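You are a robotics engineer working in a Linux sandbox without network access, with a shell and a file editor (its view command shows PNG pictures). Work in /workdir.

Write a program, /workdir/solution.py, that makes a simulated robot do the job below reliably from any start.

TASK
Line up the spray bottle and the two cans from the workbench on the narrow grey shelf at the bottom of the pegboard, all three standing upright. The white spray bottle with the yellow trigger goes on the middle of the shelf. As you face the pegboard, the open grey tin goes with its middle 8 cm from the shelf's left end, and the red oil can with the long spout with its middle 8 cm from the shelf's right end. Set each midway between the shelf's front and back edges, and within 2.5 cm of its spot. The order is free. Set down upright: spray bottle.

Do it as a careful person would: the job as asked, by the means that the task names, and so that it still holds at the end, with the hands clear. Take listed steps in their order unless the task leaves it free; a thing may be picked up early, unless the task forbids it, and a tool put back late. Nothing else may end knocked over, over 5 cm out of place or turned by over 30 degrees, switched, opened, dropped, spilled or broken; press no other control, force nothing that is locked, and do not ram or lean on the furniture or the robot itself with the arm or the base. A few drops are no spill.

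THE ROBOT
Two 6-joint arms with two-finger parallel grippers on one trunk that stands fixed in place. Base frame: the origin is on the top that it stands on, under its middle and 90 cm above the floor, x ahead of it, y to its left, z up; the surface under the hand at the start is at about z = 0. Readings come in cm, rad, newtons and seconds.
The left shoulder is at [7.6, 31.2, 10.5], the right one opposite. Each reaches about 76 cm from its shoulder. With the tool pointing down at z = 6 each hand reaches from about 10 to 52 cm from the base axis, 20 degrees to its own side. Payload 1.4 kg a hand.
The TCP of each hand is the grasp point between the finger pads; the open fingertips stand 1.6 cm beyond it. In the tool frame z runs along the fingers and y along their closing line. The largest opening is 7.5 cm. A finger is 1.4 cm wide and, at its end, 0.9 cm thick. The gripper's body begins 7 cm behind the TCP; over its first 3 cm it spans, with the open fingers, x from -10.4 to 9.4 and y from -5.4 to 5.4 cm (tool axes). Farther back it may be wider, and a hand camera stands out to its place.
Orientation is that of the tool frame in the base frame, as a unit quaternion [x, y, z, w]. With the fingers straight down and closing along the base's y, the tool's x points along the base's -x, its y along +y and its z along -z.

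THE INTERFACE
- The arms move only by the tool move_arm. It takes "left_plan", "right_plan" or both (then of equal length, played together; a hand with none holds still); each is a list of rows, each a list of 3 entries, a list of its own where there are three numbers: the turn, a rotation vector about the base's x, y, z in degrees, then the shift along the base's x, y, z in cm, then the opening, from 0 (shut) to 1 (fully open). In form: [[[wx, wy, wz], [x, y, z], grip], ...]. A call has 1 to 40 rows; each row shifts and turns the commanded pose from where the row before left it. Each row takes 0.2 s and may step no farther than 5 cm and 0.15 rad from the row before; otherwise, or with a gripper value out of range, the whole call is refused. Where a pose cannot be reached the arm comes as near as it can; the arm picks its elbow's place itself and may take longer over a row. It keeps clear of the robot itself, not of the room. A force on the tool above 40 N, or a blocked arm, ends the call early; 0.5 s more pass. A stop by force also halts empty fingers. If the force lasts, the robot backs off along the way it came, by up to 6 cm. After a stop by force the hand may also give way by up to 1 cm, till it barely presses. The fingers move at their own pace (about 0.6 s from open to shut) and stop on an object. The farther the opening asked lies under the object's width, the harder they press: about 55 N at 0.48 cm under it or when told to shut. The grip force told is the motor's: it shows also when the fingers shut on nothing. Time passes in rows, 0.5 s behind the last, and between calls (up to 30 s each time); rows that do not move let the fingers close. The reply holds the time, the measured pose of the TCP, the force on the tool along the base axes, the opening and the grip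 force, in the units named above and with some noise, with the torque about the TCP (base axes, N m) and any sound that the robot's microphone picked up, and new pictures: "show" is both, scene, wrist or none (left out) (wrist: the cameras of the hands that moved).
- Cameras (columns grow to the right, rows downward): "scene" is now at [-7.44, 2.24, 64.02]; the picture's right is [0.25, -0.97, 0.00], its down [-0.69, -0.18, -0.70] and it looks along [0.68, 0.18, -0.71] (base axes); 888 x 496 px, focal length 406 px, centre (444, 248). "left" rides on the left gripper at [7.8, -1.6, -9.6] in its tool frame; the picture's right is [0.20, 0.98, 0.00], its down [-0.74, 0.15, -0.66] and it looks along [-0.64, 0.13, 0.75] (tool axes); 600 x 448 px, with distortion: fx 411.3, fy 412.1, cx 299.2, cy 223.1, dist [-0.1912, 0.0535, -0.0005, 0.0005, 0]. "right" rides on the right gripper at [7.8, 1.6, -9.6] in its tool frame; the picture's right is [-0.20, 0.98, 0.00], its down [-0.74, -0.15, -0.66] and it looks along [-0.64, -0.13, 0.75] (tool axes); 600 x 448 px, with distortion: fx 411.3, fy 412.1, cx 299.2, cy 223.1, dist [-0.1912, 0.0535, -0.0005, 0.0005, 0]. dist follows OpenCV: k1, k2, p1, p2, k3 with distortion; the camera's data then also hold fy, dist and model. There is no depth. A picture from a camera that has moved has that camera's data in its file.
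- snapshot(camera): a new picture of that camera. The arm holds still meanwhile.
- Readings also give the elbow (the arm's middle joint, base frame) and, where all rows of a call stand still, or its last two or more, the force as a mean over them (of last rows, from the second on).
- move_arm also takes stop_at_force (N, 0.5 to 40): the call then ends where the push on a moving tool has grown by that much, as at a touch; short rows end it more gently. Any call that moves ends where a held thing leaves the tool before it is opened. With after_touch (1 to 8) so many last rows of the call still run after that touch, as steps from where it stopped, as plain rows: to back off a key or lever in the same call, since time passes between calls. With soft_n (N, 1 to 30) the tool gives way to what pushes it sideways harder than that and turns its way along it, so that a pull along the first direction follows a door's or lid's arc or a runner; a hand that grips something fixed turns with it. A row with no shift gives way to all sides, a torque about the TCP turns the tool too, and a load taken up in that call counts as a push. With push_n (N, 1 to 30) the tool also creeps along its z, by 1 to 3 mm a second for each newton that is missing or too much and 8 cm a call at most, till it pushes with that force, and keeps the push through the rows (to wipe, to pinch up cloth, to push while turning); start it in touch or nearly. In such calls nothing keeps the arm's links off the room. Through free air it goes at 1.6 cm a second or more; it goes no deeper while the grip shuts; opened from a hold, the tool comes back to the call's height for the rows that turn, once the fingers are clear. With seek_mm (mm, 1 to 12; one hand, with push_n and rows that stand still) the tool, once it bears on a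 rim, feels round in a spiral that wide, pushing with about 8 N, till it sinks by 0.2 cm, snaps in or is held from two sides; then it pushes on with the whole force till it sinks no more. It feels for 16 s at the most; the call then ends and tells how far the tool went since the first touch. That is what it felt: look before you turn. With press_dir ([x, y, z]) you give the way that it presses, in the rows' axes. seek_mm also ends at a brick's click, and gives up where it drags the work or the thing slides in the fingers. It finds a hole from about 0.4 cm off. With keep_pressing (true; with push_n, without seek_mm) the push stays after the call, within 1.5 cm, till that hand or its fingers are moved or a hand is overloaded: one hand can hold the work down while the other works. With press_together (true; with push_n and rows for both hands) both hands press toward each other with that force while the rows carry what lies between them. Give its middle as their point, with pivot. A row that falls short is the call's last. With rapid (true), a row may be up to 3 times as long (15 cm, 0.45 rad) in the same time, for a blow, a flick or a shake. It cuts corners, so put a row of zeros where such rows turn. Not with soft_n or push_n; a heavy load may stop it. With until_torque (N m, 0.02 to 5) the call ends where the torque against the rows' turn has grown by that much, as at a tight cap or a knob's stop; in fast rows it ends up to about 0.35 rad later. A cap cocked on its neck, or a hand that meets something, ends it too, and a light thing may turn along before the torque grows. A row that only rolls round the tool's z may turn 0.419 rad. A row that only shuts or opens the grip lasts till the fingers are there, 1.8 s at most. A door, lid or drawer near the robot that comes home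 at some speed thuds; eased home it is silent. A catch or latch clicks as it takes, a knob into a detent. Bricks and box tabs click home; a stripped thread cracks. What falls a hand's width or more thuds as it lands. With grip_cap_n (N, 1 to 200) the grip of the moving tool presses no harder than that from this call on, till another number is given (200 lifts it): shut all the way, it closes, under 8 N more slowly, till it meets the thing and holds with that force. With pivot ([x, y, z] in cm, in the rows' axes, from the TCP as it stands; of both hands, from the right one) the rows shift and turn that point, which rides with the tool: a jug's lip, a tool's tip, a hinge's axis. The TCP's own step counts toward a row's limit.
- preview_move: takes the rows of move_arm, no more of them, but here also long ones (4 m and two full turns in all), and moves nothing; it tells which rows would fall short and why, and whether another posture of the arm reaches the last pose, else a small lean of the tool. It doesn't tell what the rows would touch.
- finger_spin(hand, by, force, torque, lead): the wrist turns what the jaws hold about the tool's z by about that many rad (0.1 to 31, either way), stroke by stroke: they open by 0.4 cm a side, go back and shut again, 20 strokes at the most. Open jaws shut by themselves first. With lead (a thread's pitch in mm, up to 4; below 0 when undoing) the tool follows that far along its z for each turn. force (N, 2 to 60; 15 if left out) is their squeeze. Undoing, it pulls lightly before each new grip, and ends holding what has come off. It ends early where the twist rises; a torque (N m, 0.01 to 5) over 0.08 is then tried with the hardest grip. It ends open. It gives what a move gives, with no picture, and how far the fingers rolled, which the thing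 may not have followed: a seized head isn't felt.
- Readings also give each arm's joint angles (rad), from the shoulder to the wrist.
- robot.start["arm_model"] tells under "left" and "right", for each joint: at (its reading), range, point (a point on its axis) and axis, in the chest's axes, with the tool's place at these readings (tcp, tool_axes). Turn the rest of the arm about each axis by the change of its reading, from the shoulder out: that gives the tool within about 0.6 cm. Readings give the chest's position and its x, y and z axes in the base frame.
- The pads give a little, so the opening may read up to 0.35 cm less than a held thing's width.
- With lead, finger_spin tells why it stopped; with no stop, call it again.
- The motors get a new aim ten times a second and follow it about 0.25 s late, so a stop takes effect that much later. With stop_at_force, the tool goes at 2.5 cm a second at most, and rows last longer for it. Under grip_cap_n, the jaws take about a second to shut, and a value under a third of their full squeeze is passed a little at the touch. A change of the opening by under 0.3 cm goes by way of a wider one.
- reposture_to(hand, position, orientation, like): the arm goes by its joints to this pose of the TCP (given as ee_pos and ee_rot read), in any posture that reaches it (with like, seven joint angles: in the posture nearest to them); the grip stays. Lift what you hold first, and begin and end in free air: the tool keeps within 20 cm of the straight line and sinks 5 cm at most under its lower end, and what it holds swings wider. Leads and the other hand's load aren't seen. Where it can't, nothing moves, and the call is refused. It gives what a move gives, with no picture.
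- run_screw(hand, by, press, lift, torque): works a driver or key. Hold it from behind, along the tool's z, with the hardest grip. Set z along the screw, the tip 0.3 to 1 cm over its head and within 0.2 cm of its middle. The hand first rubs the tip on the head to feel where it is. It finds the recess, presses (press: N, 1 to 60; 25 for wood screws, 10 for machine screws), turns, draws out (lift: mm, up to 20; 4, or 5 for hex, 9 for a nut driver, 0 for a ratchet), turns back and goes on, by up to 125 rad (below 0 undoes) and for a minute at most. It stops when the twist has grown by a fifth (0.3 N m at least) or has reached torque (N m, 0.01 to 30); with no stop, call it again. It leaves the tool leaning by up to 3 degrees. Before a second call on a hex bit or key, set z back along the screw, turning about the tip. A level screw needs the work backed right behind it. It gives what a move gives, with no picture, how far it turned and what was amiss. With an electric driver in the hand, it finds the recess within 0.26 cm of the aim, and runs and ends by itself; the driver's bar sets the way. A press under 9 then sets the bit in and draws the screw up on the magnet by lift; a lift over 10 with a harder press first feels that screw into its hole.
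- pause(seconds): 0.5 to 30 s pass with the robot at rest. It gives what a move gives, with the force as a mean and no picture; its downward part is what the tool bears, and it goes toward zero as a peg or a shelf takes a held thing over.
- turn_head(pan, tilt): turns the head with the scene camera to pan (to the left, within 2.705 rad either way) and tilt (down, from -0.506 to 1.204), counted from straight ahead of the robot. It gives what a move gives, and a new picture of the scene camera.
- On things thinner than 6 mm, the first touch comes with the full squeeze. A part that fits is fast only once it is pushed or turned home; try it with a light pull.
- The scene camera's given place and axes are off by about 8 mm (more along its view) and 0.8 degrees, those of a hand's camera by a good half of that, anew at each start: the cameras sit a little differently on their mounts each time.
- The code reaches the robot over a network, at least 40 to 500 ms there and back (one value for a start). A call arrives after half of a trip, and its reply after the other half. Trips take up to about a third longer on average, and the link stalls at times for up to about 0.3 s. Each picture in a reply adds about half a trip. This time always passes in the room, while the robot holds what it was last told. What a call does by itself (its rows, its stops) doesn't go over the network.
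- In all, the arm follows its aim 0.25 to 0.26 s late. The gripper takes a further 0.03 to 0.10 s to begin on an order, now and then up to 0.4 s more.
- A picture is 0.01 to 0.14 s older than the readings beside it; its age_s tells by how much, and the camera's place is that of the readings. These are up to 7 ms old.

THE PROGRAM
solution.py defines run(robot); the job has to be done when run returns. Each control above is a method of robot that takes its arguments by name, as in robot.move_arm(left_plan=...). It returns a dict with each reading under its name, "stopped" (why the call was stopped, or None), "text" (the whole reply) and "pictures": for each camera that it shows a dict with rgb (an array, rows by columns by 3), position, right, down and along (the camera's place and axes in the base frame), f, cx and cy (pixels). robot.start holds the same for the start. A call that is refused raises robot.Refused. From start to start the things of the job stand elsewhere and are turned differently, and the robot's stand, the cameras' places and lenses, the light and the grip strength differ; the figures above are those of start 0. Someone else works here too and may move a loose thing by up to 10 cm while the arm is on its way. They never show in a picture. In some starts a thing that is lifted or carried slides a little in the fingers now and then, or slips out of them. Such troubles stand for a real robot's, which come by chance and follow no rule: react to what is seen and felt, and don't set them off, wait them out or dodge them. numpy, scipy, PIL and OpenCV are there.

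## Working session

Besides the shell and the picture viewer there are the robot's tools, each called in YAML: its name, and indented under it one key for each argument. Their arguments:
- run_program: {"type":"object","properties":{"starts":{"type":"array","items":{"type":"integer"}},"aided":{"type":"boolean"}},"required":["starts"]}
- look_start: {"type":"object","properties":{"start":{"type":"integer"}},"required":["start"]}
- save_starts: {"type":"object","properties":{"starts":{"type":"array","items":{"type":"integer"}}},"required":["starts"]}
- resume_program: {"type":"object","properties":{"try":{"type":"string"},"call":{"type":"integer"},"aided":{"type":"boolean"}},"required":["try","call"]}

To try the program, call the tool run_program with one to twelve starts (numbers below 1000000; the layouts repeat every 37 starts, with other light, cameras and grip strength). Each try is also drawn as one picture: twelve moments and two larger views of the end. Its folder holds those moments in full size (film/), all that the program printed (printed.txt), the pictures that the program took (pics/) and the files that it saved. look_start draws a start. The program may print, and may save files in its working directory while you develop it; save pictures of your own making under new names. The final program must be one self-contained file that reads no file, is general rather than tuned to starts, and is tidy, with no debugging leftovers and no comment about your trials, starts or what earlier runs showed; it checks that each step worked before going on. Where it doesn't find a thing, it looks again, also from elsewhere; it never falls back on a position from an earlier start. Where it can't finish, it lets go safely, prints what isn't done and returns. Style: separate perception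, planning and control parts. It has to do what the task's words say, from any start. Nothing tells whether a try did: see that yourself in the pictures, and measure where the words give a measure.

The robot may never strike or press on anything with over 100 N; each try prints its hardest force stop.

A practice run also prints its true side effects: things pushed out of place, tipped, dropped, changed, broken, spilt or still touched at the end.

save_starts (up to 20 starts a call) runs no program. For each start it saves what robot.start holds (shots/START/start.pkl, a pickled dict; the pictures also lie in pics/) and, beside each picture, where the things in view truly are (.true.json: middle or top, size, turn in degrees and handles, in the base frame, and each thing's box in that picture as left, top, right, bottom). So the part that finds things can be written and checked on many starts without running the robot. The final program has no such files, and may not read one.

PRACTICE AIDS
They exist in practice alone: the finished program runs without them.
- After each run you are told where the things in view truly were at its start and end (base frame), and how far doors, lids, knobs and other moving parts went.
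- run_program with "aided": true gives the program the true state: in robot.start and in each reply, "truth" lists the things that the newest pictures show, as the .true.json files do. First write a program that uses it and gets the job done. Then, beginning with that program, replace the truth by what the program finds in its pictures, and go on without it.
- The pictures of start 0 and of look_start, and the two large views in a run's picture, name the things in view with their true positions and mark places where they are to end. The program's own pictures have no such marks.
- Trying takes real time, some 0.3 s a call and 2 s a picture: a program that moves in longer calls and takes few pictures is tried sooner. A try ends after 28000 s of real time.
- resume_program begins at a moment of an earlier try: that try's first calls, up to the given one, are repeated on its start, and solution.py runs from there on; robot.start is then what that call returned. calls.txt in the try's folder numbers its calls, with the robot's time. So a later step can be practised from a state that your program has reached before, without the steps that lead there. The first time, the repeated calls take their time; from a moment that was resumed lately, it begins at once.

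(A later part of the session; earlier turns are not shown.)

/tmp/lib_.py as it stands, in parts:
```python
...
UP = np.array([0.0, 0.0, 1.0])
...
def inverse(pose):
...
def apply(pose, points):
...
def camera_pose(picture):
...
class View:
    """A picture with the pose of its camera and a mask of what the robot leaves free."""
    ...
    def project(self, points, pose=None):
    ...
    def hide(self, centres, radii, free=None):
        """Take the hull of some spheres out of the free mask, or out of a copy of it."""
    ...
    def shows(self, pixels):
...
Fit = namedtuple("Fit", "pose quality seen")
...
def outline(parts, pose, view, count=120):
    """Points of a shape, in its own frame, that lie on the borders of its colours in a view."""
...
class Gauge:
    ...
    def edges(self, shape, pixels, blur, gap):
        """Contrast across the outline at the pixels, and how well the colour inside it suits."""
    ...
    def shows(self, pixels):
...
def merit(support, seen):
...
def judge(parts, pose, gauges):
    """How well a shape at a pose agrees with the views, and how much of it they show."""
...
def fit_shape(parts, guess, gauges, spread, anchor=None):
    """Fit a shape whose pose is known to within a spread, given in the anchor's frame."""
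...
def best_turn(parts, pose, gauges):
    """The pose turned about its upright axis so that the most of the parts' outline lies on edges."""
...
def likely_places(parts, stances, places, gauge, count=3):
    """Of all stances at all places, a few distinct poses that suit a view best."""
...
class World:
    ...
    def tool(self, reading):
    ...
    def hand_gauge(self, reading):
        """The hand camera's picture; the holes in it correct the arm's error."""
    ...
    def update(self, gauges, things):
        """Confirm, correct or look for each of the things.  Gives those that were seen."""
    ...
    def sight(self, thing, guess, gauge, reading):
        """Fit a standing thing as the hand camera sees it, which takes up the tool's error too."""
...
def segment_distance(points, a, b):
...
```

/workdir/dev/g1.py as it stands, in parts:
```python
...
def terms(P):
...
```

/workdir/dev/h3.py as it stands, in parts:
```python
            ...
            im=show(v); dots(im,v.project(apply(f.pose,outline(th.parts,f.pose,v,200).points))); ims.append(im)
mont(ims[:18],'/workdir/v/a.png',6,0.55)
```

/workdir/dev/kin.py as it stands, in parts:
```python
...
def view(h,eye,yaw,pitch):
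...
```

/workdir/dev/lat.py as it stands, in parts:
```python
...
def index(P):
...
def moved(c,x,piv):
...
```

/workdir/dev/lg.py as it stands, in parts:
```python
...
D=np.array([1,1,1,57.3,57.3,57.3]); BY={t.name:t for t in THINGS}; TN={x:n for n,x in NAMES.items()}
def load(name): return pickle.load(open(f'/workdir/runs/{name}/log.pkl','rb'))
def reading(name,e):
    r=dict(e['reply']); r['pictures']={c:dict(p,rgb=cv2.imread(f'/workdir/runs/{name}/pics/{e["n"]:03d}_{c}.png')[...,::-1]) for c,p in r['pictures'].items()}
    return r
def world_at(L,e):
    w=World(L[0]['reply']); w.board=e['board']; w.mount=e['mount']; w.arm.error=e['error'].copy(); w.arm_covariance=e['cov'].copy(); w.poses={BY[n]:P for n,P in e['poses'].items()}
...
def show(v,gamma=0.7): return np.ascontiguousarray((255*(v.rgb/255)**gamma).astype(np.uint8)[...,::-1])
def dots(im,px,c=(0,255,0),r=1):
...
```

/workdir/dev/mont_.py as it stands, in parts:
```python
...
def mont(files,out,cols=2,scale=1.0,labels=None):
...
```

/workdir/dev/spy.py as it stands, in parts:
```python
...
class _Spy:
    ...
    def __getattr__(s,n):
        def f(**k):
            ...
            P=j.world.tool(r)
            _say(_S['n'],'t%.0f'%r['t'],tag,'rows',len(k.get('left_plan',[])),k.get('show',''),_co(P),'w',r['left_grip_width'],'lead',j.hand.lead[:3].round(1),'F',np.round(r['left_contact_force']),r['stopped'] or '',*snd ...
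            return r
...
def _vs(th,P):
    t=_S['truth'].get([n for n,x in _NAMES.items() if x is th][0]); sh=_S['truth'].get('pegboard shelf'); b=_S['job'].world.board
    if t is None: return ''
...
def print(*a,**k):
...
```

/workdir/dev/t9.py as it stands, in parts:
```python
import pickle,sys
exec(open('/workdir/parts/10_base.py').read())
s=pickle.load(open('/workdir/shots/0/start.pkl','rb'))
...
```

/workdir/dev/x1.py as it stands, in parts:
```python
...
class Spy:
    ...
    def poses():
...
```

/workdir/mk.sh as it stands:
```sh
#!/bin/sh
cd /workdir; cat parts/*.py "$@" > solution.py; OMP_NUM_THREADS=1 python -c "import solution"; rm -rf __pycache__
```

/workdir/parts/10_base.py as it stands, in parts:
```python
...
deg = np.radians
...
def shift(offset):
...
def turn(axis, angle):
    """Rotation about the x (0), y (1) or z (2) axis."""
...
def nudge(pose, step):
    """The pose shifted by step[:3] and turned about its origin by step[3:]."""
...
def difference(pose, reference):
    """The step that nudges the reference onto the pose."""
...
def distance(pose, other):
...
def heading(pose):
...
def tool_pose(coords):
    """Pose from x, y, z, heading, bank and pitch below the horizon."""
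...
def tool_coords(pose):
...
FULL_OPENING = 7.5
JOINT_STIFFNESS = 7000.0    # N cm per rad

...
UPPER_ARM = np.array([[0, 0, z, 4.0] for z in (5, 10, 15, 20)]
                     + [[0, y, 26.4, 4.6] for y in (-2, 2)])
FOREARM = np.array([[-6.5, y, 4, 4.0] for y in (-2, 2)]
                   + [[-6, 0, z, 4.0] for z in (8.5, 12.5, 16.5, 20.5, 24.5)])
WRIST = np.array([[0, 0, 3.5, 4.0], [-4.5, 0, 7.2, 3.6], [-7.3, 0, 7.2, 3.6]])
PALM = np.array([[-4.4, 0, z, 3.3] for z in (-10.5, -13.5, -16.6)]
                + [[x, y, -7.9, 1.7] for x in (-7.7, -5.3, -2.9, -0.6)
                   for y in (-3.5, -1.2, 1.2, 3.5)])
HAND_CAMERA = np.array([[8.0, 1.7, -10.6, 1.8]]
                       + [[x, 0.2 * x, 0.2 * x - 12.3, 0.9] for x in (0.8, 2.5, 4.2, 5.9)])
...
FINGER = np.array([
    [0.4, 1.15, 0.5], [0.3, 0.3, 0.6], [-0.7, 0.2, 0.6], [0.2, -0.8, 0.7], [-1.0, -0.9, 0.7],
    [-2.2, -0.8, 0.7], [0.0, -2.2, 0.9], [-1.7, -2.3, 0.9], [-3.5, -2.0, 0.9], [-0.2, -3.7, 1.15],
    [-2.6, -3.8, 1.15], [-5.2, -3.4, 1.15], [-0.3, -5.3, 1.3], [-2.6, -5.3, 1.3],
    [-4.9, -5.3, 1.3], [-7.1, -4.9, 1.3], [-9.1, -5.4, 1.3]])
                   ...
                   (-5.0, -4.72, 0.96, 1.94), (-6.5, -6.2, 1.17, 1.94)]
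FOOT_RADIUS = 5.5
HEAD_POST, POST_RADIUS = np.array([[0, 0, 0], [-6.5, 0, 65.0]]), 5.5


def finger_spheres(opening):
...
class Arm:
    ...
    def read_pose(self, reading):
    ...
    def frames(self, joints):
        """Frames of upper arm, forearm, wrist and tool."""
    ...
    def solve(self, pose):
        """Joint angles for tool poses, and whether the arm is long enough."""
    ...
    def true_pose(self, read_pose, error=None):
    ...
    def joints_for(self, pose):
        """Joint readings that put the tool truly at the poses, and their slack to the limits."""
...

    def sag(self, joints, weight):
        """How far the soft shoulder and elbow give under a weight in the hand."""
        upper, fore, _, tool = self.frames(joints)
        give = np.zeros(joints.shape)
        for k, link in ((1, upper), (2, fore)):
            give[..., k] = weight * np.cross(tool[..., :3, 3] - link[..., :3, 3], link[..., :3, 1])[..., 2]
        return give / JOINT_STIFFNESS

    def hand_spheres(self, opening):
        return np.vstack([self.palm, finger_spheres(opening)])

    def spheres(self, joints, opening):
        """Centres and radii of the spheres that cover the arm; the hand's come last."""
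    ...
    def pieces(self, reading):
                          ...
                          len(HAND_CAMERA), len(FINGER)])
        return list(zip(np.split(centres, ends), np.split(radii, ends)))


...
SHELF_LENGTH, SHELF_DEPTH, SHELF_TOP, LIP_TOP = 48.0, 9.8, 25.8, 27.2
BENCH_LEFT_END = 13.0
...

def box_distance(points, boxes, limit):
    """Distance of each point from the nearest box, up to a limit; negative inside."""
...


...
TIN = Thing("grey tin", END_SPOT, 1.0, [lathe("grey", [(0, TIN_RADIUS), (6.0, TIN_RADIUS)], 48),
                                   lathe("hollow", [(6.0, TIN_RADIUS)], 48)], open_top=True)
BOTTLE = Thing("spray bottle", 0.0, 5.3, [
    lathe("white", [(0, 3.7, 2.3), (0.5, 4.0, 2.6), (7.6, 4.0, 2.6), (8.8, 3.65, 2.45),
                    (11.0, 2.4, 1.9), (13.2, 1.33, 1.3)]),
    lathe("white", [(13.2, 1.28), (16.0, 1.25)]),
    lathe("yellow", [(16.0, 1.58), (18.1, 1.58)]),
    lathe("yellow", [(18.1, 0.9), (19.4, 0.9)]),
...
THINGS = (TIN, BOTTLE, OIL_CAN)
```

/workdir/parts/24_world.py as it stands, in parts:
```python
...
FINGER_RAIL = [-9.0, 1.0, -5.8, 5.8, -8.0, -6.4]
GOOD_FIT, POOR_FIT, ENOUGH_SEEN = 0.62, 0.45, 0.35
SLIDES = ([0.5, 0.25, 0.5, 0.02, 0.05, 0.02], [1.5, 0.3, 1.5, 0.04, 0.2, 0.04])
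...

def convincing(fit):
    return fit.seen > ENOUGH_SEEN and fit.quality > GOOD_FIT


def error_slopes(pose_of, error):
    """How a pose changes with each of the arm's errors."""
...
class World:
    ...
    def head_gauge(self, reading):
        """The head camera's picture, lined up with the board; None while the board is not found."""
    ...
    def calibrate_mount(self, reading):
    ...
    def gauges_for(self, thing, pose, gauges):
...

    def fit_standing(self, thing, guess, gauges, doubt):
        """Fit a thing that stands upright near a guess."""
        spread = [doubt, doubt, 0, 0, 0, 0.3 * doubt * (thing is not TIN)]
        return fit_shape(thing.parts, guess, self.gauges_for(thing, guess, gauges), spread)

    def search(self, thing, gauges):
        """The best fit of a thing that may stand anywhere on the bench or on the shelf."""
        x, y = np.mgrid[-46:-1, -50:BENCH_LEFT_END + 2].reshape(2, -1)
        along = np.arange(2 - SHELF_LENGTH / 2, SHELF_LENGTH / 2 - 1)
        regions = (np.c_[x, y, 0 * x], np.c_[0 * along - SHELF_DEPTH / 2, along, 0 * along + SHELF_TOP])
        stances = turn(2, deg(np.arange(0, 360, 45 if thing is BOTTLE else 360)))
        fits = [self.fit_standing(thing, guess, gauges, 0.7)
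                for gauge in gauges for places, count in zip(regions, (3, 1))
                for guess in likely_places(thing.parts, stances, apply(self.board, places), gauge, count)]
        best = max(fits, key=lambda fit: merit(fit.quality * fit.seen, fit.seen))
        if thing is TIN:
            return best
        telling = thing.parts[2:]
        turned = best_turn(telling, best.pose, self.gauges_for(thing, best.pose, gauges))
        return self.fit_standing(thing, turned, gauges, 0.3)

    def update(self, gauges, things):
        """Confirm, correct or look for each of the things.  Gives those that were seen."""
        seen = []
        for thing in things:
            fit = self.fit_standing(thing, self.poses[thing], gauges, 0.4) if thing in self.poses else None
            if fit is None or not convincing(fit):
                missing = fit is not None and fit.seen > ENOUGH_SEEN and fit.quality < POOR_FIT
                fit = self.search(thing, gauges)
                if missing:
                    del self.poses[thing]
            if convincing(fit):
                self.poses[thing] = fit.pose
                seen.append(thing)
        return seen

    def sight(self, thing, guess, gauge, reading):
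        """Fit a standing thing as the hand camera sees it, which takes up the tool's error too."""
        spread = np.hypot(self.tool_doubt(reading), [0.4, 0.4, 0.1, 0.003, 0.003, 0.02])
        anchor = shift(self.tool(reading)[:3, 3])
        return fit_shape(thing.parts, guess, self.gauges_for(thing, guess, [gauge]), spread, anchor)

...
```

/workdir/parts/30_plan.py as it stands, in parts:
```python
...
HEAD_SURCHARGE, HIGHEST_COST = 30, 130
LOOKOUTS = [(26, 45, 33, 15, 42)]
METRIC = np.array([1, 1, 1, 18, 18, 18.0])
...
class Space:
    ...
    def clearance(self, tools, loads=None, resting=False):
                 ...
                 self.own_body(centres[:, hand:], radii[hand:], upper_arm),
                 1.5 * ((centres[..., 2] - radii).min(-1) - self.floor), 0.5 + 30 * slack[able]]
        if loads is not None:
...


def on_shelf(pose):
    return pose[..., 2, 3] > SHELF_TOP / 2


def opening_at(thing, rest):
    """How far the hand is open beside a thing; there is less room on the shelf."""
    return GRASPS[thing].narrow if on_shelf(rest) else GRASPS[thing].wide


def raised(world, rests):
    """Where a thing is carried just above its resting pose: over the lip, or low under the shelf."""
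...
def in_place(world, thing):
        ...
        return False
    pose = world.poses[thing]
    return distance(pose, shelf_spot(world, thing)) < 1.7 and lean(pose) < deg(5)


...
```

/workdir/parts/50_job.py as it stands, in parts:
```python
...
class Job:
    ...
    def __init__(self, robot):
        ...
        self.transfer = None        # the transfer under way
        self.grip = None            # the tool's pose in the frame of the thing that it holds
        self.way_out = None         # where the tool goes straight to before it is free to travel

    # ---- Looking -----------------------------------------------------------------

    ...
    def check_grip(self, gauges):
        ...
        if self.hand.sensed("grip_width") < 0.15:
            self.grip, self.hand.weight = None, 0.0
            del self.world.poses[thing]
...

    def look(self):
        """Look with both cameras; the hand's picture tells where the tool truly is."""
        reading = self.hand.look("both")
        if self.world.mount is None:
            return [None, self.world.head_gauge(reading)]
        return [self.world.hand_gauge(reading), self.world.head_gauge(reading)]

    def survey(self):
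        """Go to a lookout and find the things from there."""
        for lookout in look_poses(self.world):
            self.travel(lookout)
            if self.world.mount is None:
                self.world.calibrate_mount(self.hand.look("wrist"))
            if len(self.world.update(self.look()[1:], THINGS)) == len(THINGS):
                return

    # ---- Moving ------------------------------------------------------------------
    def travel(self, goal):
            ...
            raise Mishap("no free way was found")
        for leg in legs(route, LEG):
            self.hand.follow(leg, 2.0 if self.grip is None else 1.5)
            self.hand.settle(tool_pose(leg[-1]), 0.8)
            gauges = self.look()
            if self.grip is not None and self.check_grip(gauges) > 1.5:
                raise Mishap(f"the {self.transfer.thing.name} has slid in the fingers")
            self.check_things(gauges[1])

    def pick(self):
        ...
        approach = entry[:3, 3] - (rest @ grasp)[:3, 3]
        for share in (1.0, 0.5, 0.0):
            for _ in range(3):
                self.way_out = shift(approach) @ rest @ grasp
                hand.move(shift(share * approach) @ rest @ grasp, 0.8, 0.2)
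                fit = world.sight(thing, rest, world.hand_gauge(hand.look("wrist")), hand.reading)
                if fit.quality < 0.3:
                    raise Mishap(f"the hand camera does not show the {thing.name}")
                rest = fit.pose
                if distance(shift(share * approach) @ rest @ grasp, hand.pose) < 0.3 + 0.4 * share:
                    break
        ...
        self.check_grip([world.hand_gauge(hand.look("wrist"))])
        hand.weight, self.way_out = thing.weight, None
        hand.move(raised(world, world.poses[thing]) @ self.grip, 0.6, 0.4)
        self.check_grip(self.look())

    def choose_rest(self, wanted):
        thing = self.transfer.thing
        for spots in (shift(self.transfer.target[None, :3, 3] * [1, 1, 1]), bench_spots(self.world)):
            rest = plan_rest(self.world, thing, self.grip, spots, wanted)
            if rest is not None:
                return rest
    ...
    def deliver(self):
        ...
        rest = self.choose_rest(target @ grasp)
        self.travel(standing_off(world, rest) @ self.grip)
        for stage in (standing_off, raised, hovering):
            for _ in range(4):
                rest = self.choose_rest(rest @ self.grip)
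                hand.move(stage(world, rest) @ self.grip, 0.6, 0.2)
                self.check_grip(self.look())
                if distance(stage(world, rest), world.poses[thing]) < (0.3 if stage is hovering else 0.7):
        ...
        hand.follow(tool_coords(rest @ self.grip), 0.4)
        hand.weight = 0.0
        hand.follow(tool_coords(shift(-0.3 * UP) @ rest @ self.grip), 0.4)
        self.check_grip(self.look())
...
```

```bash
cd /workdir/dev && cat > g2.py <<'E'
from g1 import *
from scipy.optimize import differential_evolution
E=np.array(edge); F=np.array(free); E=E[terms(E)[:,2]<4]
def gap(P,p):
    # capsule on the hand (tool frame) against a vertical capsule at the foot
    pts=apply(P,np.linspace(p[0:3],p[3:6],8))
    return segment_distance(pts,arm.foot+p[6]*UP,arm.foot+p[7]*UP).min(1)
def cost(p):
    e=gap(E,p); return np.abs(e-np.median(e)).mean()+0.05*np.maximum(0,np.median(e)-gap(F,p)).sum()
r=differential_evolution(cost,[(-10,12),(-3,3),(-22,0)]*2+[(-5,6),(6.1,20)],seed=0,maxiter=250,tol=1e-4); e=gap(E,r.x)
print(r.x,r.fun,np.percentile(e,[0,10,50,90,100]),np.sort(gap(F,r.x))[:8])
for pt in ([8,1.7,-10.6],[-4.4,0,-16.6]):
    c=apply(E,np.array([pt]))[:,0]-arm.foot; rz=np.c_[np.hypot(c[:,0],c[:,1]),c[:,2],e]; print(rz[np.argsort(rz[:,1])][::4].round(1).tolist())
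E
OMP_NUM_THREADS=1 python g2.py | tail -3
```

```text
[  6.46  -1.36  -0.01  11.22  -1.77 -10.28   1.02   6.1 ] 0.21915430787720805 [7.69 8.53 8.88 9.16 9.56] [8.54 8.88 8.88 8.88 8.88 8.88 8.91 8.97]
[[12.8, 6.1, 9.2], [12.6, 7.7, 8.6], [11.7, 12.4, 8.9], [6.9, 14.0, 9.0], [10.6, 14.7, 8.9], [9.6, 15.2, 8.8], [9.2, 15.5, 8.6], [2.4, 15.6, 8.8], [9.0, 15.9, 8.8], [8.0, 16.3, 8.7], [6.4, 16.6, 8.9], [7.9, 16.8, 8.9], [7.4, 17.0, 8.4], [6.4, 17.7, 8.9], [4.8, 18.5, 9.6]]
[[11.3, 19.7, 9.2], [12.1, 21.0, 9.4], [10.4, 26.2, 8.9], [8.5, 27.6, 9.0], [12.6, 28.1, 8.7], [10.4, 28.6, 8.6], [8.6, 28.9, 8.8], [11.3, 29.0, 9.0], [10.9, 29.2, 9.0], [5.8, 29.4, 8.4], [9.9, 29.8, 8.9], [8.9, 30.1, 8.8], [7.7, 30.6, 9.0], [4.1, 30.9, 8.8], [5.6, 31.3, 9.2]]
```

```bash
cd /workdir/dev && cat > o1.py <<'E'
from lg import *
name=sys.argv[1]; L=load(name); ims=[]; lab=[]
for n in map(int,sys.argv[2].split(',')):
    e=L[n]; w=world_at(L,e); r=reading(name,e); g=w.hand_gauge(r); th=BY[e['thing']]; nx=L[n+1]
    P=w.tool(r)@inverse(nx['grip']) if nx['grip'] is not None and e['grip'] is not None else w.poses[th]
    f=w.sight(th,P,g,r) if e['grip'] is None else judge(th.parts,P,[g])
    im=show(g.view); o=outline(th.parts,f.pose,g.view,300); px=g.view.project(apply(f.pose,o.points)); c,s=g.edges(o,px,1.6,1.6); v=g.shows(px)
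    dots(im,px[v&(s>.5)&(c>.11)]); dots(im,px[v&(s<=.5)],(0,0,255)); dots(im,px[v&(s>.5)&(c<=.11)],(255,0,0)); ims.append(im); lab.append('%d q%.2f'%(n,f.quality))
mont(ims,'/workdir/v/a.png',3,float(sys.argv[3]),lab)
E
OMP_NUM_THREADS=1 python o1.py 007_start13 26,30,37,43,50,65 0.9
```

```text
[ WARN:0@0.764] global loadsave.cpp:275 findDecoder imread_('/workdir/runs/007_start13/pics/026_left.png'): can't open/read file: check file path/integrity
Traceback (most recent call last):
  File "/workdir/dev/o1.py", line 4, in <module>
    e=L[n]; w=world_at(L,e); r=reading(name,e); g=w.hand_gauge(r); th=BY[e['thing']]; nx=L[n+1]
                               ~~~~~~~^^^^^^^^
  File "/workdir/dev/lg.py", line 7, in reading
    r=dict(e['reply']); r['pictures']={c:dict(p,rgb=cv2.imread(f'/workdir/runs/{name}/pics/{e["n"]:03d}_{c}.png')[...,::-1]) for c,p in r['pictures'].items()}
                                                    ~~~~~~~~~~~~~~~~~~~~~~~~~~~~~~~~~~~~~~~~~~~~~~~~~~~~~~~~~~~~~^^^^^^^^^^
TypeError: 'NoneType' object is not subscriptable
```

View /workdir/v/a.png

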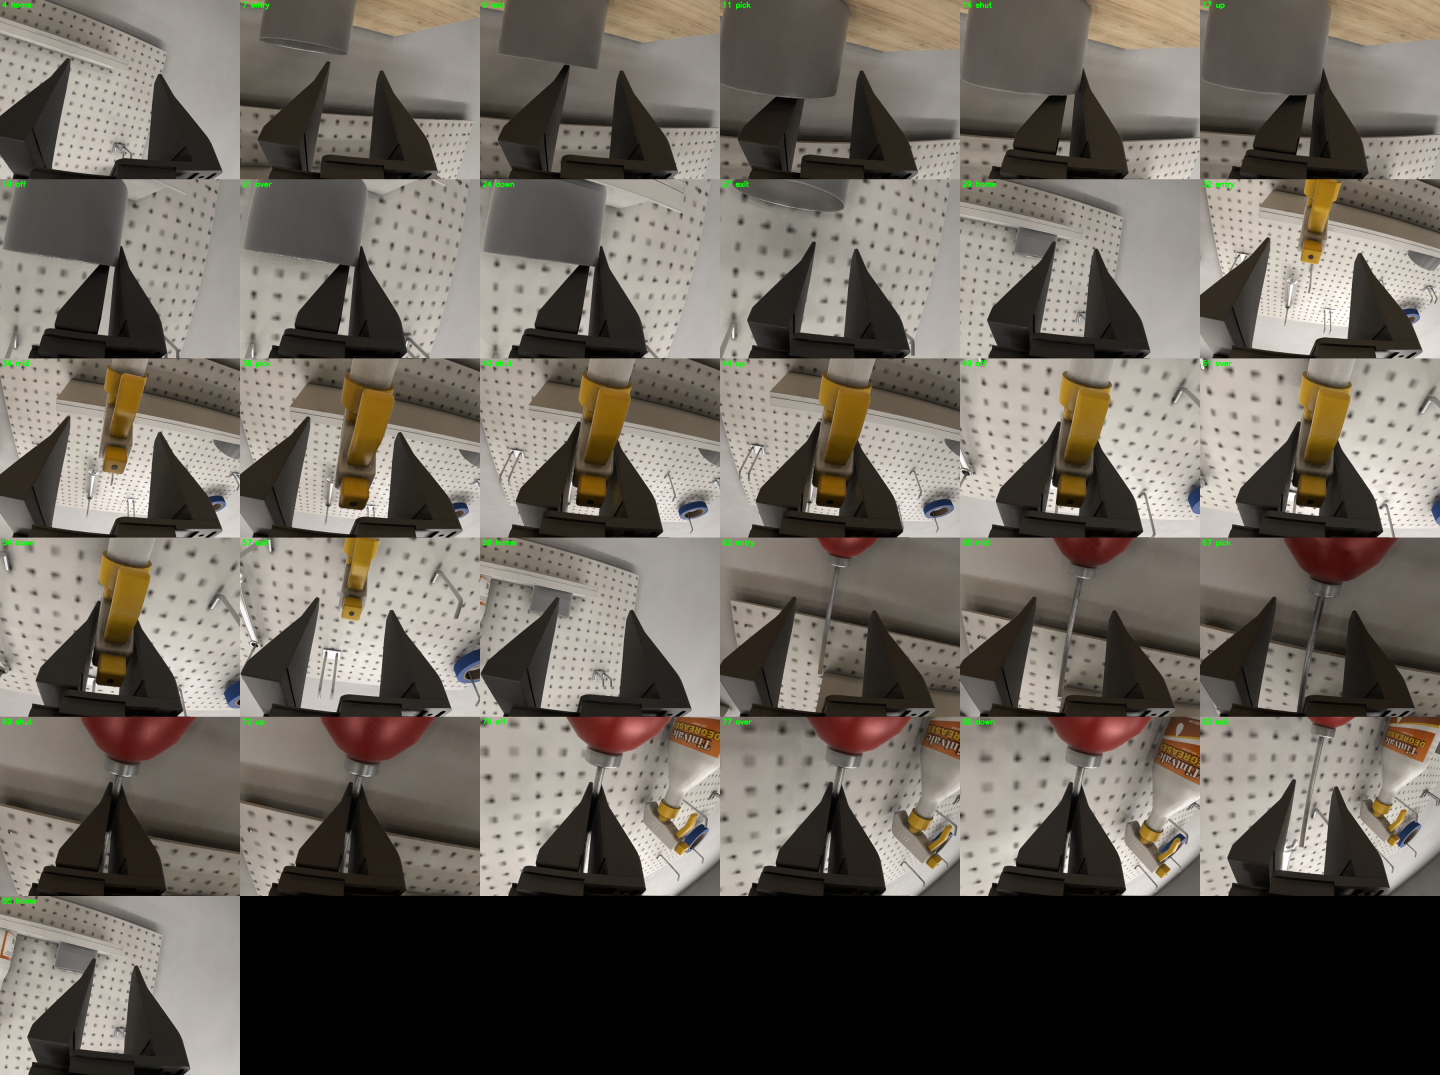

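```bash
cd /workdir/dev && ls ../runs/007_start13/pics | grep png | tr '\n' ' ' | cut -c1-900; ls ../runs/007_start13/pics | grep -c png; python - <<'E'
from lg import *
L=load('007_start13'); print([(e['n'],''.join(c[0] for c in e['reply']['pictures'])) for e in L if e['reply']['pictures']][:30], sum(len(e['reply']['pictures']) for e in L))
E
```

```text
000_left.png 000_right.png 000_scene.png 001_scene.png 004_left.png 004_scene.png 006_left.png 006_scene.png 008_left.png 008_scene.png 009_left.png 010_left.png 010_scene.png 014_left.png 014_scene.png 016_left.png 016_scene.png 017_left.png 017_scene.png 021_left.png 021_scene.png 023_left.png 023_scene.png 025_left.png 025_scene.png 027_left.png 027_scene.png 029_left.png 034_left.png 038_left.png 043_left.png 046_left.png 051_left.png 051_scene.png 053_left.png 053_scene.png 057_left.png 057_scene.png 059_left.png 059_scene.png 062_left.png 062_scene.png 066_left.png 066_scene.png 071_left.png 071_scene.png 075_left.png 075_scene.png 078_left.png 078_scene.png 084_left.png 084_scene.png 086_left.png 086_scene.png 088_left.png 088_scene.png 089_left.png 089_scene.png 092_left.png 092_scene.png 094_left.png 094_scene.png 100_left.png 100_scene.png 102_left.png 102_scene.png 104_left.pn
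143
[(0, 'srl'), (1, 's'), (3, 'sl'), (5, 'sl'), (7, 'sl'), (8, 'l'), (9, 'sl'), (12, 'sl'), (14, 'sl'), (15, 'sl'), (18, 'sl'), (20, 'sl'), (22, 'sl'), (24, 'sl'), (26, 'l'), (30, 'l'), (33, 'l'), (37, 'l'), (39, 'l'), (43, 'sl'), (45, 'sl'), (48, 'sl'), (50, 'sl'), (53, 'sl'), (57, 'sl'), (61, 'sl'), (65, 'sl'), (68, 'sl'), (73, 'sl'), (75, 'sl')] 143
```

```bash
cd /workdir/dev && python - <<'E'
s=open('lg.py').read()
s=s.replace("def load(name): return pickle.load(open(f'/workdir/runs/{name}/log.pkl','rb'))",'''def load(name):
    L=pickle.load(open(f'/workdir/runs/{name}/log.pkl','rb')); F={c:sorted(glob.glob(f'/workdir/runs/{name}/pics/*_{c}.png')) for c in ('left','right','scene')}
    for e in L:
        for c,p in e['reply']['pictures'].items(): p['file']=F[c].pop(0) if F[c] else None
    return L''')
s=s.replace('''cv2.imread(f'/workdir/runs/{name}/pics/{e["n"]:03d}_{c}.png')''',"cv2.imread(p['file'])")
open('lg.py','w').write(s)
E
OMP_NUM_THREADS=1 python o1.py 007_start13 26,30,37,43,50,65 0.9 && echo ok
```

```text
ok
```

View /workdir/v/a.png

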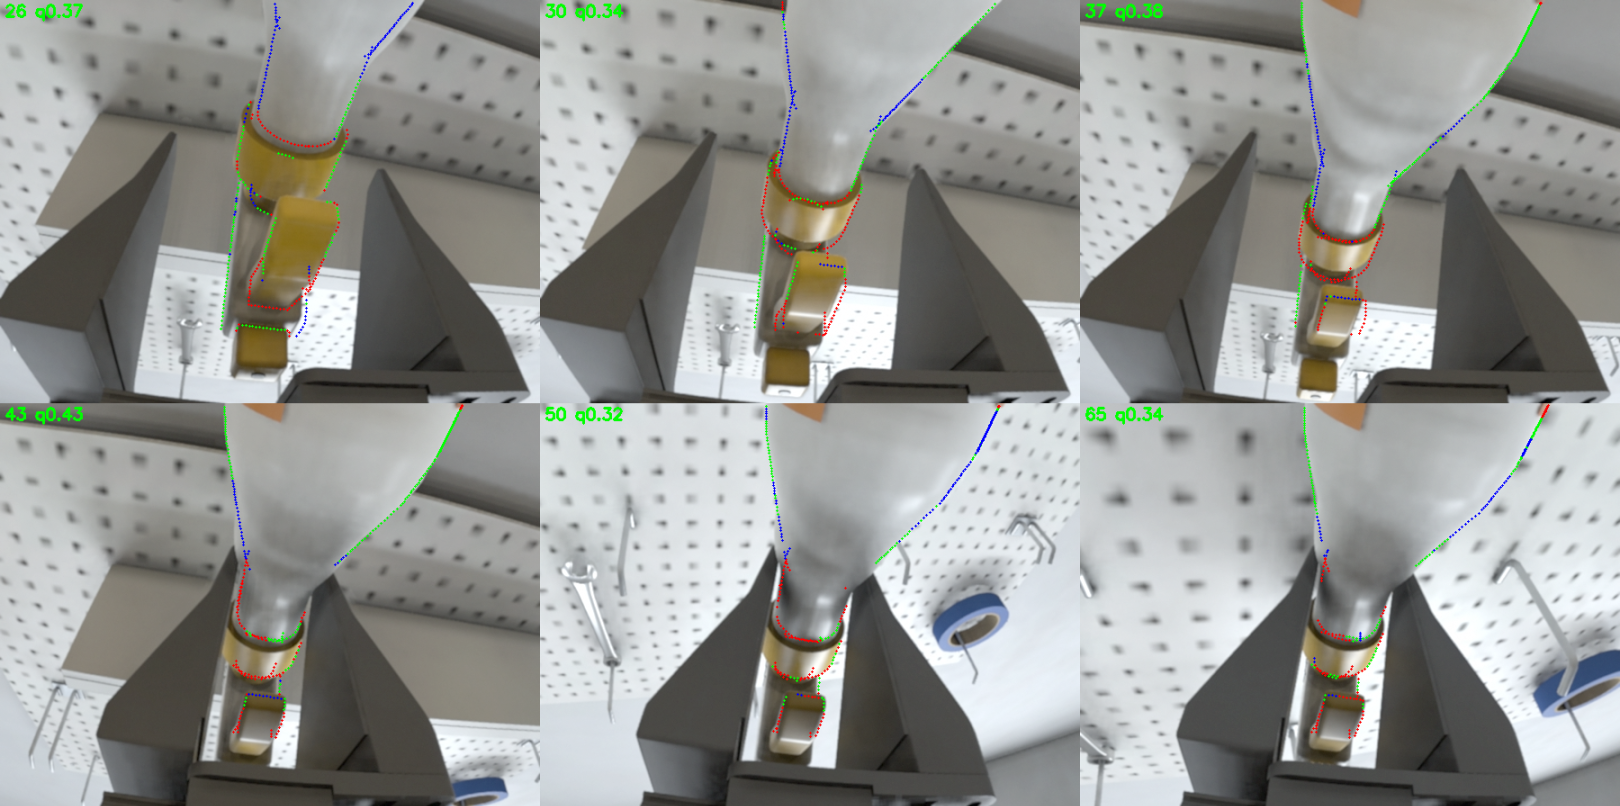

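```bash
cd /workdir && cat > parts/40_hand.py <<'E'


# =============================================================================
# Control
# =============================================================================

class Mishap(Exception):
    """A step did not work."""


class Hand:
    """Moves the working arm through true poses and keeps its latest readings."""

    MOST_ROWS = 40
    MOST_LEAD, MOST_LAG = deg(3.0), 4.5

    def __init__(self, robot, arm):
        self.robot, self.arm = robot, arm
        self.reading = dict(robot.start)
        self.command = arm.read_pose(self.reading)
        self.opening, self.weight = FULL_OPENING, 0.0
        # The joints come to rest short of their command, which therefore lies this much beyond.
        self.lead = np.zeros(6)

    def sensed(self, name):
        return self.reading[f"{self.arm.side}_{name}"]

    @property
    def pose(self):
        return self.arm.true_pose(self.arm.read_pose(self.reading))

    def bear(self, weight):
        self.weight, self.lead = weight, np.zeros(6)

    def aims(self, poses):
        """The joint angles to ask for, so that the tool with its load truly comes to the poses."""
        joints = self.arm.joints_for(poses)[0]
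        return joints - self.arm.sag(joints, self.weight) + self.lead

    def play(self, commands, **options):
        """Send commanded poses as rows."""
        for first in range(0, len(commands), self.MOST_ROWS):
            rows = []
            for command in commands[first:first + self.MOST_ROWS]:
                step = difference(command, self.command)
                rows.append([np.degrees(step[3:]).tolist(), step[:3].tolist(), self.opening / FULL_OPENING])
                self.command = command
            self.reading.update(self.robot.move_arm(**{self.arm.side + "_plan": rows}, **options))
            lag = difference(self.command, self.arm.frames(self.aims(self.pose))[-1])
            if self.reading["stopped"] or np.linalg.norm(lag * METRIC) > self.MOST_LAG:
                self.command, self.lead = self.arm.read_pose(self.reading), np.zeros(6)
                raise Mishap(f"the arm was held up ({self.reading['stopped'] or 'it fell short'})")

    def follow(self, path, pace, **options):
        """Go through tool coordinates, easing in and out, at up to pace cm a row."""
        path = np.vstack([tool_coords(self.pose), path])
        path[:, 3:] = np.unwrap(path[:, 3:], axis=0)
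        way = np.r_[0, np.cumsum(np.linalg.norm(np.diff(path, axis=0) * METRIC, axis=1))]
        lag = self.arm.solve(self.command)[0] - self.aims(self.pose)
        count = int((way[-1] + 30 * np.linalg.norm(lag)) / pace) + 3
        speed = np.minimum(np.minimum(np.arange(count) + 0.5, count - 0.5 - np.arange(count)), 2.5)
        shares = np.cumsum(speed) / speed.sum()
        poses = tool_pose(np.stack([np.interp(shares * way[-1], way, column) for column in path.T], -1))
        self.play(self.arm.frames(self.aims(poses) + np.outer(1 - shares, lag))[-1], **options)

    def settle(self, pose, tolerance):
        """Make up for what the joints' friction leaves."""
        for _ in range(3):
            if np.linalg.norm(difference(pose, self.pose) * METRIC * [1, 1, 1, 0.6, 0.6, 0.6]) < tolerance:
                return
            miss = self.arm.joints_for(pose)[0] - self.arm.joints_for(self.pose)[0]
            self.lead = np.clip(self.lead + 0.8 * miss, -self.MOST_LEAD, self.MOST_LEAD)
            aim = self.arm.frames(self.aims(pose))[-1]
            self.play([nudge(self.command, share * difference(aim, self.command)) for share in (0.4, 0.8, 1.0)])

    def move(self, pose, pace, tolerance):
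        self.follow(tool_coords(pose), pace)
        self.settle(pose, tolerance)

    def set_opening(self, opening):
        self.opening = opening
        self.play([self.command] * 2)

    def look(self, cameras):
        self.play([self.command], show=cameras)
        return self.reading
E
python - <<'E'
p='parts/10_base.py'; s=open(p).read()
s=s.replace("JOINT_STIFFNESS = 7000.0    # N cm per rad","WRIST_STIFFNESS = 1280.0    # N cm per rad")
a=s.index('    def sag(self'); b=s.index('    def hand_spheres')
s=s[:a]+'''    def sag(self, joints, weight):
        """How far the soft joints of the wrist give under a weight in the hand."""
        _, _, wrist, tool = self.frames(joints)
        lever, give = tool[..., :3, 3] - wrist[..., :3, 3], np.zeros(joints.shape)
        give[..., 3] = np.cross(lever, wrist[..., :3, 1])[..., 2]
        give[..., 4] = np.cross(lever - self.links[3, 2] * wrist[..., :3, 2], wrist[..., :3, 0])[..., 2]
        return give * weight / WRIST_STIFFNESS

'''+s[b:]
s=s.replace("FOOT_RADIUS = 5.5\n","FOOT_RADIUS = 5.5\n# The robot keeps its hand camera this far from a point above the arm's foot.\nGUARD_HEIGHT, GUARD_RADIUS = 7.0, 12.3\n")
open(p,'w').write(s)
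p='parts/30_plan.py'; s=open(p).read()
s=s.replace('''                 1.5 * ((centres[..., 2] - radii).min(-1) - self.floor), 0.5 + 30 * slack[able]]''','''                 np.linalg.norm(centres[:, hand + len(PALM)] - self.arm.foot - GUARD_HEIGHT * UP, axis=1) - GUARD_RADIUS,
                 1.5 * ((centres[..., 2] - radii).min(-1) - self.floor), 0.5 + 30 * slack[able]]''')
open(p,'w').write(s)
E
cd dev; cat > vis.py <<'E'
from lg import *
from g1 import edge,free,arm
for P in (edge,free):
    c=apply(np.array(P),np.array([[8,1.7,-10.6]]))[:,0]; print(np.percentile(np.linalg.norm(c-arm.foot-7*UP,axis=1),[0,1,10,50,90,97]))
L=load('007_start13'); e=L[9]; w=world_at(L,e); r=reading('007_start13',e)
def cover(look):
    out,swing,z,course,pitch=look; P=tool_pose([6+out*np.cos(deg(swing)),30+out*np.sin(deg(swing)),z,deg(course),0,deg(pitch)])
    q,sl=w.arm.joints_for(P); c,rad=w.arm.spheres(q,7.5); v=View(r['pictures']['scene'],camera_pose(r['pictures']['scene']))
    ends=np.cumsum([len(UPPER_ARM),len(FOREARM),len(WRIST),3,len(PALM)-3,len(HAND_CAMERA),len(FINGER)])
    for a,b in zip(np.split(c,ends),np.split(rad,ends)): v.hide(a,b+.5)
    f=lambda x,y,z=0: v.shows(v.project(TIN.outline+[x,y,z])).mean()
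    print(look,'slack %.2f'%sl,'top',c[:,0].max().round(),'shelf',[round(f(x,y,25.8),1) for x,y in((47.7,58),(47.7,48),(47.7,38),(47.7,27),(52.7,53),(47.7,10))])
    return np.array([[f(x,y) for y in range(54,-6,-4)] for x in range(54,14,-4)])
M=[cover(l) for l in [(26,45,33,15,42),(24,-25,36,-5,30),(26,85,33,45,42),(22,0,45,0,0)]]
for rows in zip(*M): print('   '.join(''.join(str(min(9,int(10*v))) for v in row) for row in rows))
E
OMP_NUM_THREADS=1 python vis.py | tail -16
```

```text
[ 8.97  9.05 10.05 12.32 13.07 13.17]
[ 7.46 10.01 14.3  22.89 32.45 37.49]
(26, 45, 33, 15, 42) slack 0.13 top 28.0 shelf [np.float64(1.0), np.float64(1.0), np.float64(1.0), np.float64(1.0), np.float64(1.0), np.float64(1.0)]
(24, -25, 36, -5, 30) slack 0.32 top 29.0 shelf [np.float64(0.0), np.float64(0.0), np.float64(0.0), np.float64(0.0), np.float64(0.0), np.float64(1.0)]
(26, 85, 33, 45, 42) slack -0.01 top 13.0 shelf [np.float64(1.0), np.float64(1.0), np.float64(1.0), np.float64(1.0), np.float64(1.0), np.float64(1.0)]
(22, 0, 45, 0, 0) slack 0.74 top 29.0 shelf [np.float64(0.0), np.float64(0.0), np.float64(0.8), np.float64(1.0), np.float64(0.0), np.float64(1.0)]
999999999999999   521368999999999   999999999999999   899999999999999
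999999999999999   851259999999999   999999999999999   699999999999999
999999999999999   973037999999999   999999999999999   689999999999999
999999999999999   996214899999999   899999999999999   899999999999999
799999999999999   997513799999999   479999999999999   999999999999999
368999999999999   999756799999999   147999999999999   999999999999999
134799999999999   999988999999999   024899999999999   999999999999999
001479999999999   999999999999999   003599999999999   999999999999999
000259999999999   999999999999999   000379999999999   999999999999999
000036999999999   556679999999999   000148999999999   999999999999999
```

```bash
cd /workdir && python - <<'E'
p='parts/10_base.py'; s=open(p).read()
s=s.replace("# The robot keeps its hand camera this far from a point above the arm's foot.\nGUARD_HEIGHT, GUARD_RADIUS = 7.0, 12.3\n",
"# The robot keeps these points at the hand camera farther from the arm's foot than their size asks for.\nGUARDED, GUARD_HEIGHT, GUARD_RADIUS = np.linspace([6.5, -1.4, 0], [11.2, -1.8, -10.3], 5), 6.1, 8.7\n")
s=s.replace('''        return list(zip(np.split(centres, ends), np.split(radii, ends)))
''','''        foot = self.foot + np.outer([2, self.links[0, 2]], UP), np.full(2, FOOT_RADIUS - 1)
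        return list(zip(np.split(centres, ends), np.split(radii, ends))) + [foot]
''')
s=s.replace('''def box_distance(''','''def on_shelf(pose):
    return pose[..., 2, 3] > SHELF_TOP / 2


def stood_up(pose):
    """The pose made upright on the shelf or the bench."""
    return shift(np.r_[pose[:2, 3], SHELF_TOP * on_shelf(pose)]) @ turn(2, heading(pose))


def box_distance(''')
open(p,'w').write(s)

p='parts/30_plan.py'; s=open(p).read()
s=s.replace('''def on_shelf(pose):
    return pose[..., 2, 3] > SHELF_TOP / 2


''','')
s=s.replace('''                 np.linalg.norm(centres[:, hand + len(PALM)] - self.arm.foot - GUARD_HEIGHT * UP, axis=1) - GUARD_RADIUS,
''','''                 segment_distance(apply(tools[able], GUARDED), self.arm.foot,
                                  self.arm.foot + GUARD_HEIGHT * UP).min(-1) - GUARD_RADIUS,
''')
s=s.replace("LOOKOUTS = [(26, 45, 33, 15, 42)]","LOOKOUTS = [(26, 45, 33, 15, 42), (22, 0, 45, 0, 0)]")
open(p,'w').write(s)

p='parts/24_world.py'; s=open(p).read()
s=s.replace("GOOD_FIT, POOR_FIT, ENOUGH_SEEN = 0.62, 0.45, 0.35","GOOD_FIT, POOR_FIT = 0.62, 0.45\nPARTLY_SEEN, WELL_SEEN = 0.35, 0.55")
s=s.replace('''def convincing(fit):
    return fit.seen > ENOUGH_SEEN and fit.quality > GOOD_FIT


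''','')
a=s.index('    def fit_standing'); b=s.index('    def sight(self')
s=s[:a]+'''    def fit_standing(self, thing, guess, gauges, doubt):
        """Fit a thing that stands near a guess.  On the shelf it may lean on the lip."""
        guess, tilt = stood_up(guess), 0.05 * on_shelf(guess)
        spread = [doubt, doubt, 3 * tilt, tilt, tilt, 0.3 * doubt * (thing is not TIN)]
        return fit_shape(thing.parts, guess, self.gauges_for(thing, guess, gauges), spread)

    def search(self, thing, gauges, near=None):
        """The best fit of a thing that stands on the bench or on the shelf, anywhere or near a pose."""
        x, y = np.mgrid[-46:-1, -50:BENCH_LEFT_END].reshape(2, -1)
        along = np.arange(2 - SHELF_LENGTH / 2, SHELF_LENGTH / 2 - 1)
        stances = turn(2, deg(np.arange(0, 360, 45 if thing is BOTTLE else 360)))
        fits = [Fit(np.eye(4), 0.0, 0.0)]
        for places, count in ((np.c_[x, y, 0 * x], 3),
                              (np.c_[0 * along - SHELF_DEPTH / 2, along, 0 * along + SHELF_TOP], 1)):
            places = apply(self.board, places)
            places = places[np.linalg.norm(places - self.arm.foot, axis=1) > 2 * FOOT_RADIUS]
            if near is not None:
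                places = places[np.linalg.norm(places - near[:3, 3], axis=1) < 12]
            fits += [self.fit_standing(thing, guess, gauges, 0.7) for gauge in gauges if len(places)
                     for guess in likely_places(thing.parts, stances, places, gauge, count)]
        best = max(fits, key=lambda fit: merit(fit.quality * fit.seen, fit.seen))
        if thing is TIN or best.quality < POOR_FIT:
            return best
        turned = best_turn(thing.parts[2:], best.pose, self.gauges_for(thing, best.pose, gauges))
        return self.fit_standing(thing, turned, gauges, 0.3)

    def update(self, gauges, things):
        """Confirm, correct or look for each of the things.  Gives those that were seen."""
        seen = set()
        for thing in things:
            fit = self.fit_standing(thing, self.poses[thing], gauges, 0.4) if thing in self.poses else None
            if fit is None or fit.seen < PARTLY_SEEN or fit.quality < GOOD_FIT:
                if fit is not None and fit.seen > PARTLY_SEEN and fit.quality < POOR_FIT:
                    del self.poses[thing]
                fit = self.search(thing, gauges, self.poses.get(thing))
                if fit.seen < WELL_SEEN or fit.quality < GOOD_FIT:
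                    continue
            self.poses[thing] = fit.pose
            seen.add(thing)
        return seen

'''+s[b:]
open(p,'w').write(s)

p='parts/50_job.py'; s=open(p).read()
s=s.replace("self.grip, self.hand.weight = None, 0.0","self.grip = None\n            self.hand.bear(0.0)")
s=s.replace('''        for lookout in look_poses(self.world):
            self.travel(lookout)
            if self.world.mount is None:
                self.world.calibrate_mount(self.hand.look("wrist"))
            if len(self.world.update(self.look()[1:], THINGS)) == len(THINGS):
                return
''','''        unseen = list(THINGS)
        for lookout in look_poses(self.world):
            self.travel(lookout)
            if self.world.mount is None:
                self.world.calibrate_mount(self.hand.look("wrist"))
            seen = self.world.update(self.look()[1:], unseen)
            unseen = [thing for thing in unseen if thing not in seen]
            if not unseen:
                return
''')
s=s.replace('''        reading = self.hand.look("both")
        if self.world.mount is None:
            return [None, self.world.head_gauge(reading)]
''','''        if self.world.mount is None:
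            return [None, self.world.head_gauge(self.hand.look("scene"))]
        reading = self.hand.look("both")
''')
s=s.replace('''        for leg in legs(route, LEG):
            self.hand.follow(leg, 2.0 if self.grip is None else 1.5)
            self.hand.settle(tool_pose(leg[-1]), 0.8)
            gauges = self.look()
            if self.grip is not None and self.check_grip(gauges) > 1.5:
                raise Mishap(f"the {self.transfer.thing.name} has slid in the fingers")
            self.check_things(gauges[1])
''','''        for count, leg in enumerate(legs(route, LEG)):
            if count:
                self.watch()
            self.hand.follow(leg, 2.0 if self.grip is None else 1.5)
            self.hand.settle(tool_pose(leg[-1]), 0.8)
''')
s=s.replace('''    def survey(self):''','''    def watch(self):
        """Look, and give up the present plan if anything has moved."""
        gauges = self.look()
        if self.grip is not None and self.check_grip(gauges) > 1.5:
            raise Mishap(f"the {self.transfer.thing.name} has slid in the fingers")
        self.check_things(gauges[1])
        return gauges

    def survey(self):''')
s=s.replace('''        for share in (1.0, 0.5, 0.0):
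            for _ in range(3):
                self.way_out = shift(approach) @ rest @ grasp
                hand.move(shift(share * approach) @ rest @ grasp, 0.8, 0.2)
                fit = world.sight(thing, rest, world.hand_gauge(hand.look("wrist")), hand.reading)
                if fit.quality < 0.3:
                    raise Mishap(f"the hand camera does not show the {thing.name}")
                rest = fit.pose
''','''        rest = self.sight(rest, self.watch()[0])
        for share in (1.0, 0.5, 0.0):
            for _ in range(3):
                self.way_out = shift(approach) @ rest @ grasp
                hand.move(shift(share * approach) @ rest @ grasp, 0.8, 0.2)
                if share < 1:
                    rest = self.sight(rest, world.hand_gauge(hand.look("wrist")))
''')
s=s.replace('''    def look(self):''','''    def sight(self, rest, gauge):
        """Where the thing to be taken stands, as the hand camera sees it."""
        fit = self.world.sight(self.transfer.thing, rest, gauge, self.hand.reading)
        if fit.quality < 0.25:
            raise Mishap(f"the hand camera does not show the {self.transfer.thing.name}")
        return fit.pose

    def look(self):''')
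s=s.replace("        hand.weight, self.way_out = thing.weight, None\n","        self.way_out = None\n        hand.bear(thing.weight)\n")
s=s.replace('''        self.travel(standing_off(world, rest) @ self.grip)
''','''        self.travel(standing_off(world, rest) @ self.grip)
        self.watch()
''').replace('''        for stage in (standing_off, raised, hovering):
            for _ in range(4):
''','''        for stage in (standing_off, raised, hovering):
            for count in range(4):
                if distance(stage(world, rest), world.poses[thing]) < (0.3 if stage is hovering else 0.7):
                    break
''').replace('''                self.check_grip(self.look())
                if distance(stage(world, rest), world.poses[thing]) < (0.3 if stage is hovering else 0.7):
                    break
''','''                self.check_grip(self.look())
''')
s=s.replace("        hand.weight = 0.0\n","        hand.bear(0.0)\n")
s=s.replace('''        self.check_grip(self.look())
        self.release(rest)
''','''        self.check_grip(self.look())
        foot = thing.parts[0].rings[0]
        if (apply(world.poses[thing], foot) - apply(rest, foot))[:, 2].max() > 0.9:
            hand.bear(thing.weight)
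            raise Mishap(f"the {thing.name} has not come down flat")
        self.release(rest)
''')
s=s.replace('''        pose = world.poses[thing]
        self.grip, world.poses[thing] = None, shift(np.r_[pose[:2, 3], on_shelf(pose) * SHELF_TOP]) @ turn(2, heading(pose))
''','''        self.grip, world.poses[thing] = None, stood_up(world.poses[thing])
''')
open(p,'w').write(s)

s=open('dev/spy.py').read()
s=s.replace("j.hand.lead[:3].round(1)","np.degrees(j.hand.lead).round(1)")
open('dev/spy.py','w').write(s)
E
cat > dev/sm.py <<'E'
"""compact summary of runs"""
import sys,re,glob
from lg import *
for d in sorted(glob.glob(f'/workdir/runs/{sys.argv[1]}_start*'),key=lambda d:int(d.split('start')[1])):
    name=d.split('/')[-1]; txt=open(d+'/log.txt').read(); L=load(name); T=L[-1]['truth']; out=[]
    if 'pegboard shelf' in T:
        sh=np.array(T['pegboard shelf']['top'])
        for th in THINGS:
            t=T[TN[th]]; out.append('%s %s%s'%(th.name[:3],(np.array(t['centre'])-sh-[0,th.spot,th.height/2]).round(1)+0,' TILT %d'%t['tilt'] if t['tilt']>1 else ''))
    print('#',name,'t%.0f'%L[-1]['reply']['t'],'n',len(L),*out)
    n=0; seq=[]
    for l in txt.split('\n'):
        m=re.match(r'(\d+) t',l)
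        if m: n=int(m[1])
        if l.startswith('=='): 
            v=re.findall(r'\[(.*?)\]',l); a=v[0].split(); b=v[1].split(); seq.append('%d:%s z%.0f p%.0f%s'%(n,l[12:15],float(a[2]),float(a[5]),'' if float(b[2])>26 else ' STG'))
        if l.startswith('!!'): seq.append('[%d %s]'%(n,l[3:].replace('Looking again: the ','')[:42]))
        if m and re.search('sound|heard',l): seq.append('<%d %s>'%(n,l[l.index('F ['):][14:60]))
        if 'Traceback' in l: seq.append(txt[-300:])
    print('   ',*seq)
E
./mk.sh dev/spy.py; cd dev;  export OMP_NUM_THREADS=1; (python p1.py $(seq 0 18) > /tmp/a1.txt 2>&1 &  python p1.py $(seq 19 36) > /tmp/a2.txt 2>&1; wait); cat /tmp/a1.txt /tmp/a2.txt | grep  'STG\|STUCK\|NO ROUTE\|Error'; grep -c "  *[0-9]* \[ *21 " /tmp/a?.txt
```

```text
 spr STG 64 [21  0 45] -30.0 | n2 l34 4.3/2.4/3.5 | n6 l23 2.5/2.5/2.5 | n7 l51 3.1/2.7/4.3
 spr STG 67 [21  0 45] -30.0 | n2 l32 4.3/2.6/3.5 | n6 l23 2.5/2.5/2.5 | n7 l52 3.1/2.7/4.3
 spr STG 78 [21  0 45] -30.0 | n7 l38 4.3/2.0/2.0 | n6 l24 2.5/2.5/2.5 | n7 l51 3.1/2.7/4.3
 spr STG 57 [21  0 45] -0.0 | n2 l16 4.3/2.4/3.1 | n6 l20 2.5/0.9/0.9 | n2 l18 3.1/3.0/4.3
 gre STG 106 [  5 -47  30] 45.0 | n7 l46 4.3/0.4/0.5 | n9 l36 0.9/0.8/2.5 | n8 l37 0.5/0.5/4.3
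/tmp/a1.txt:8
/tmp/a2.txt:4
```

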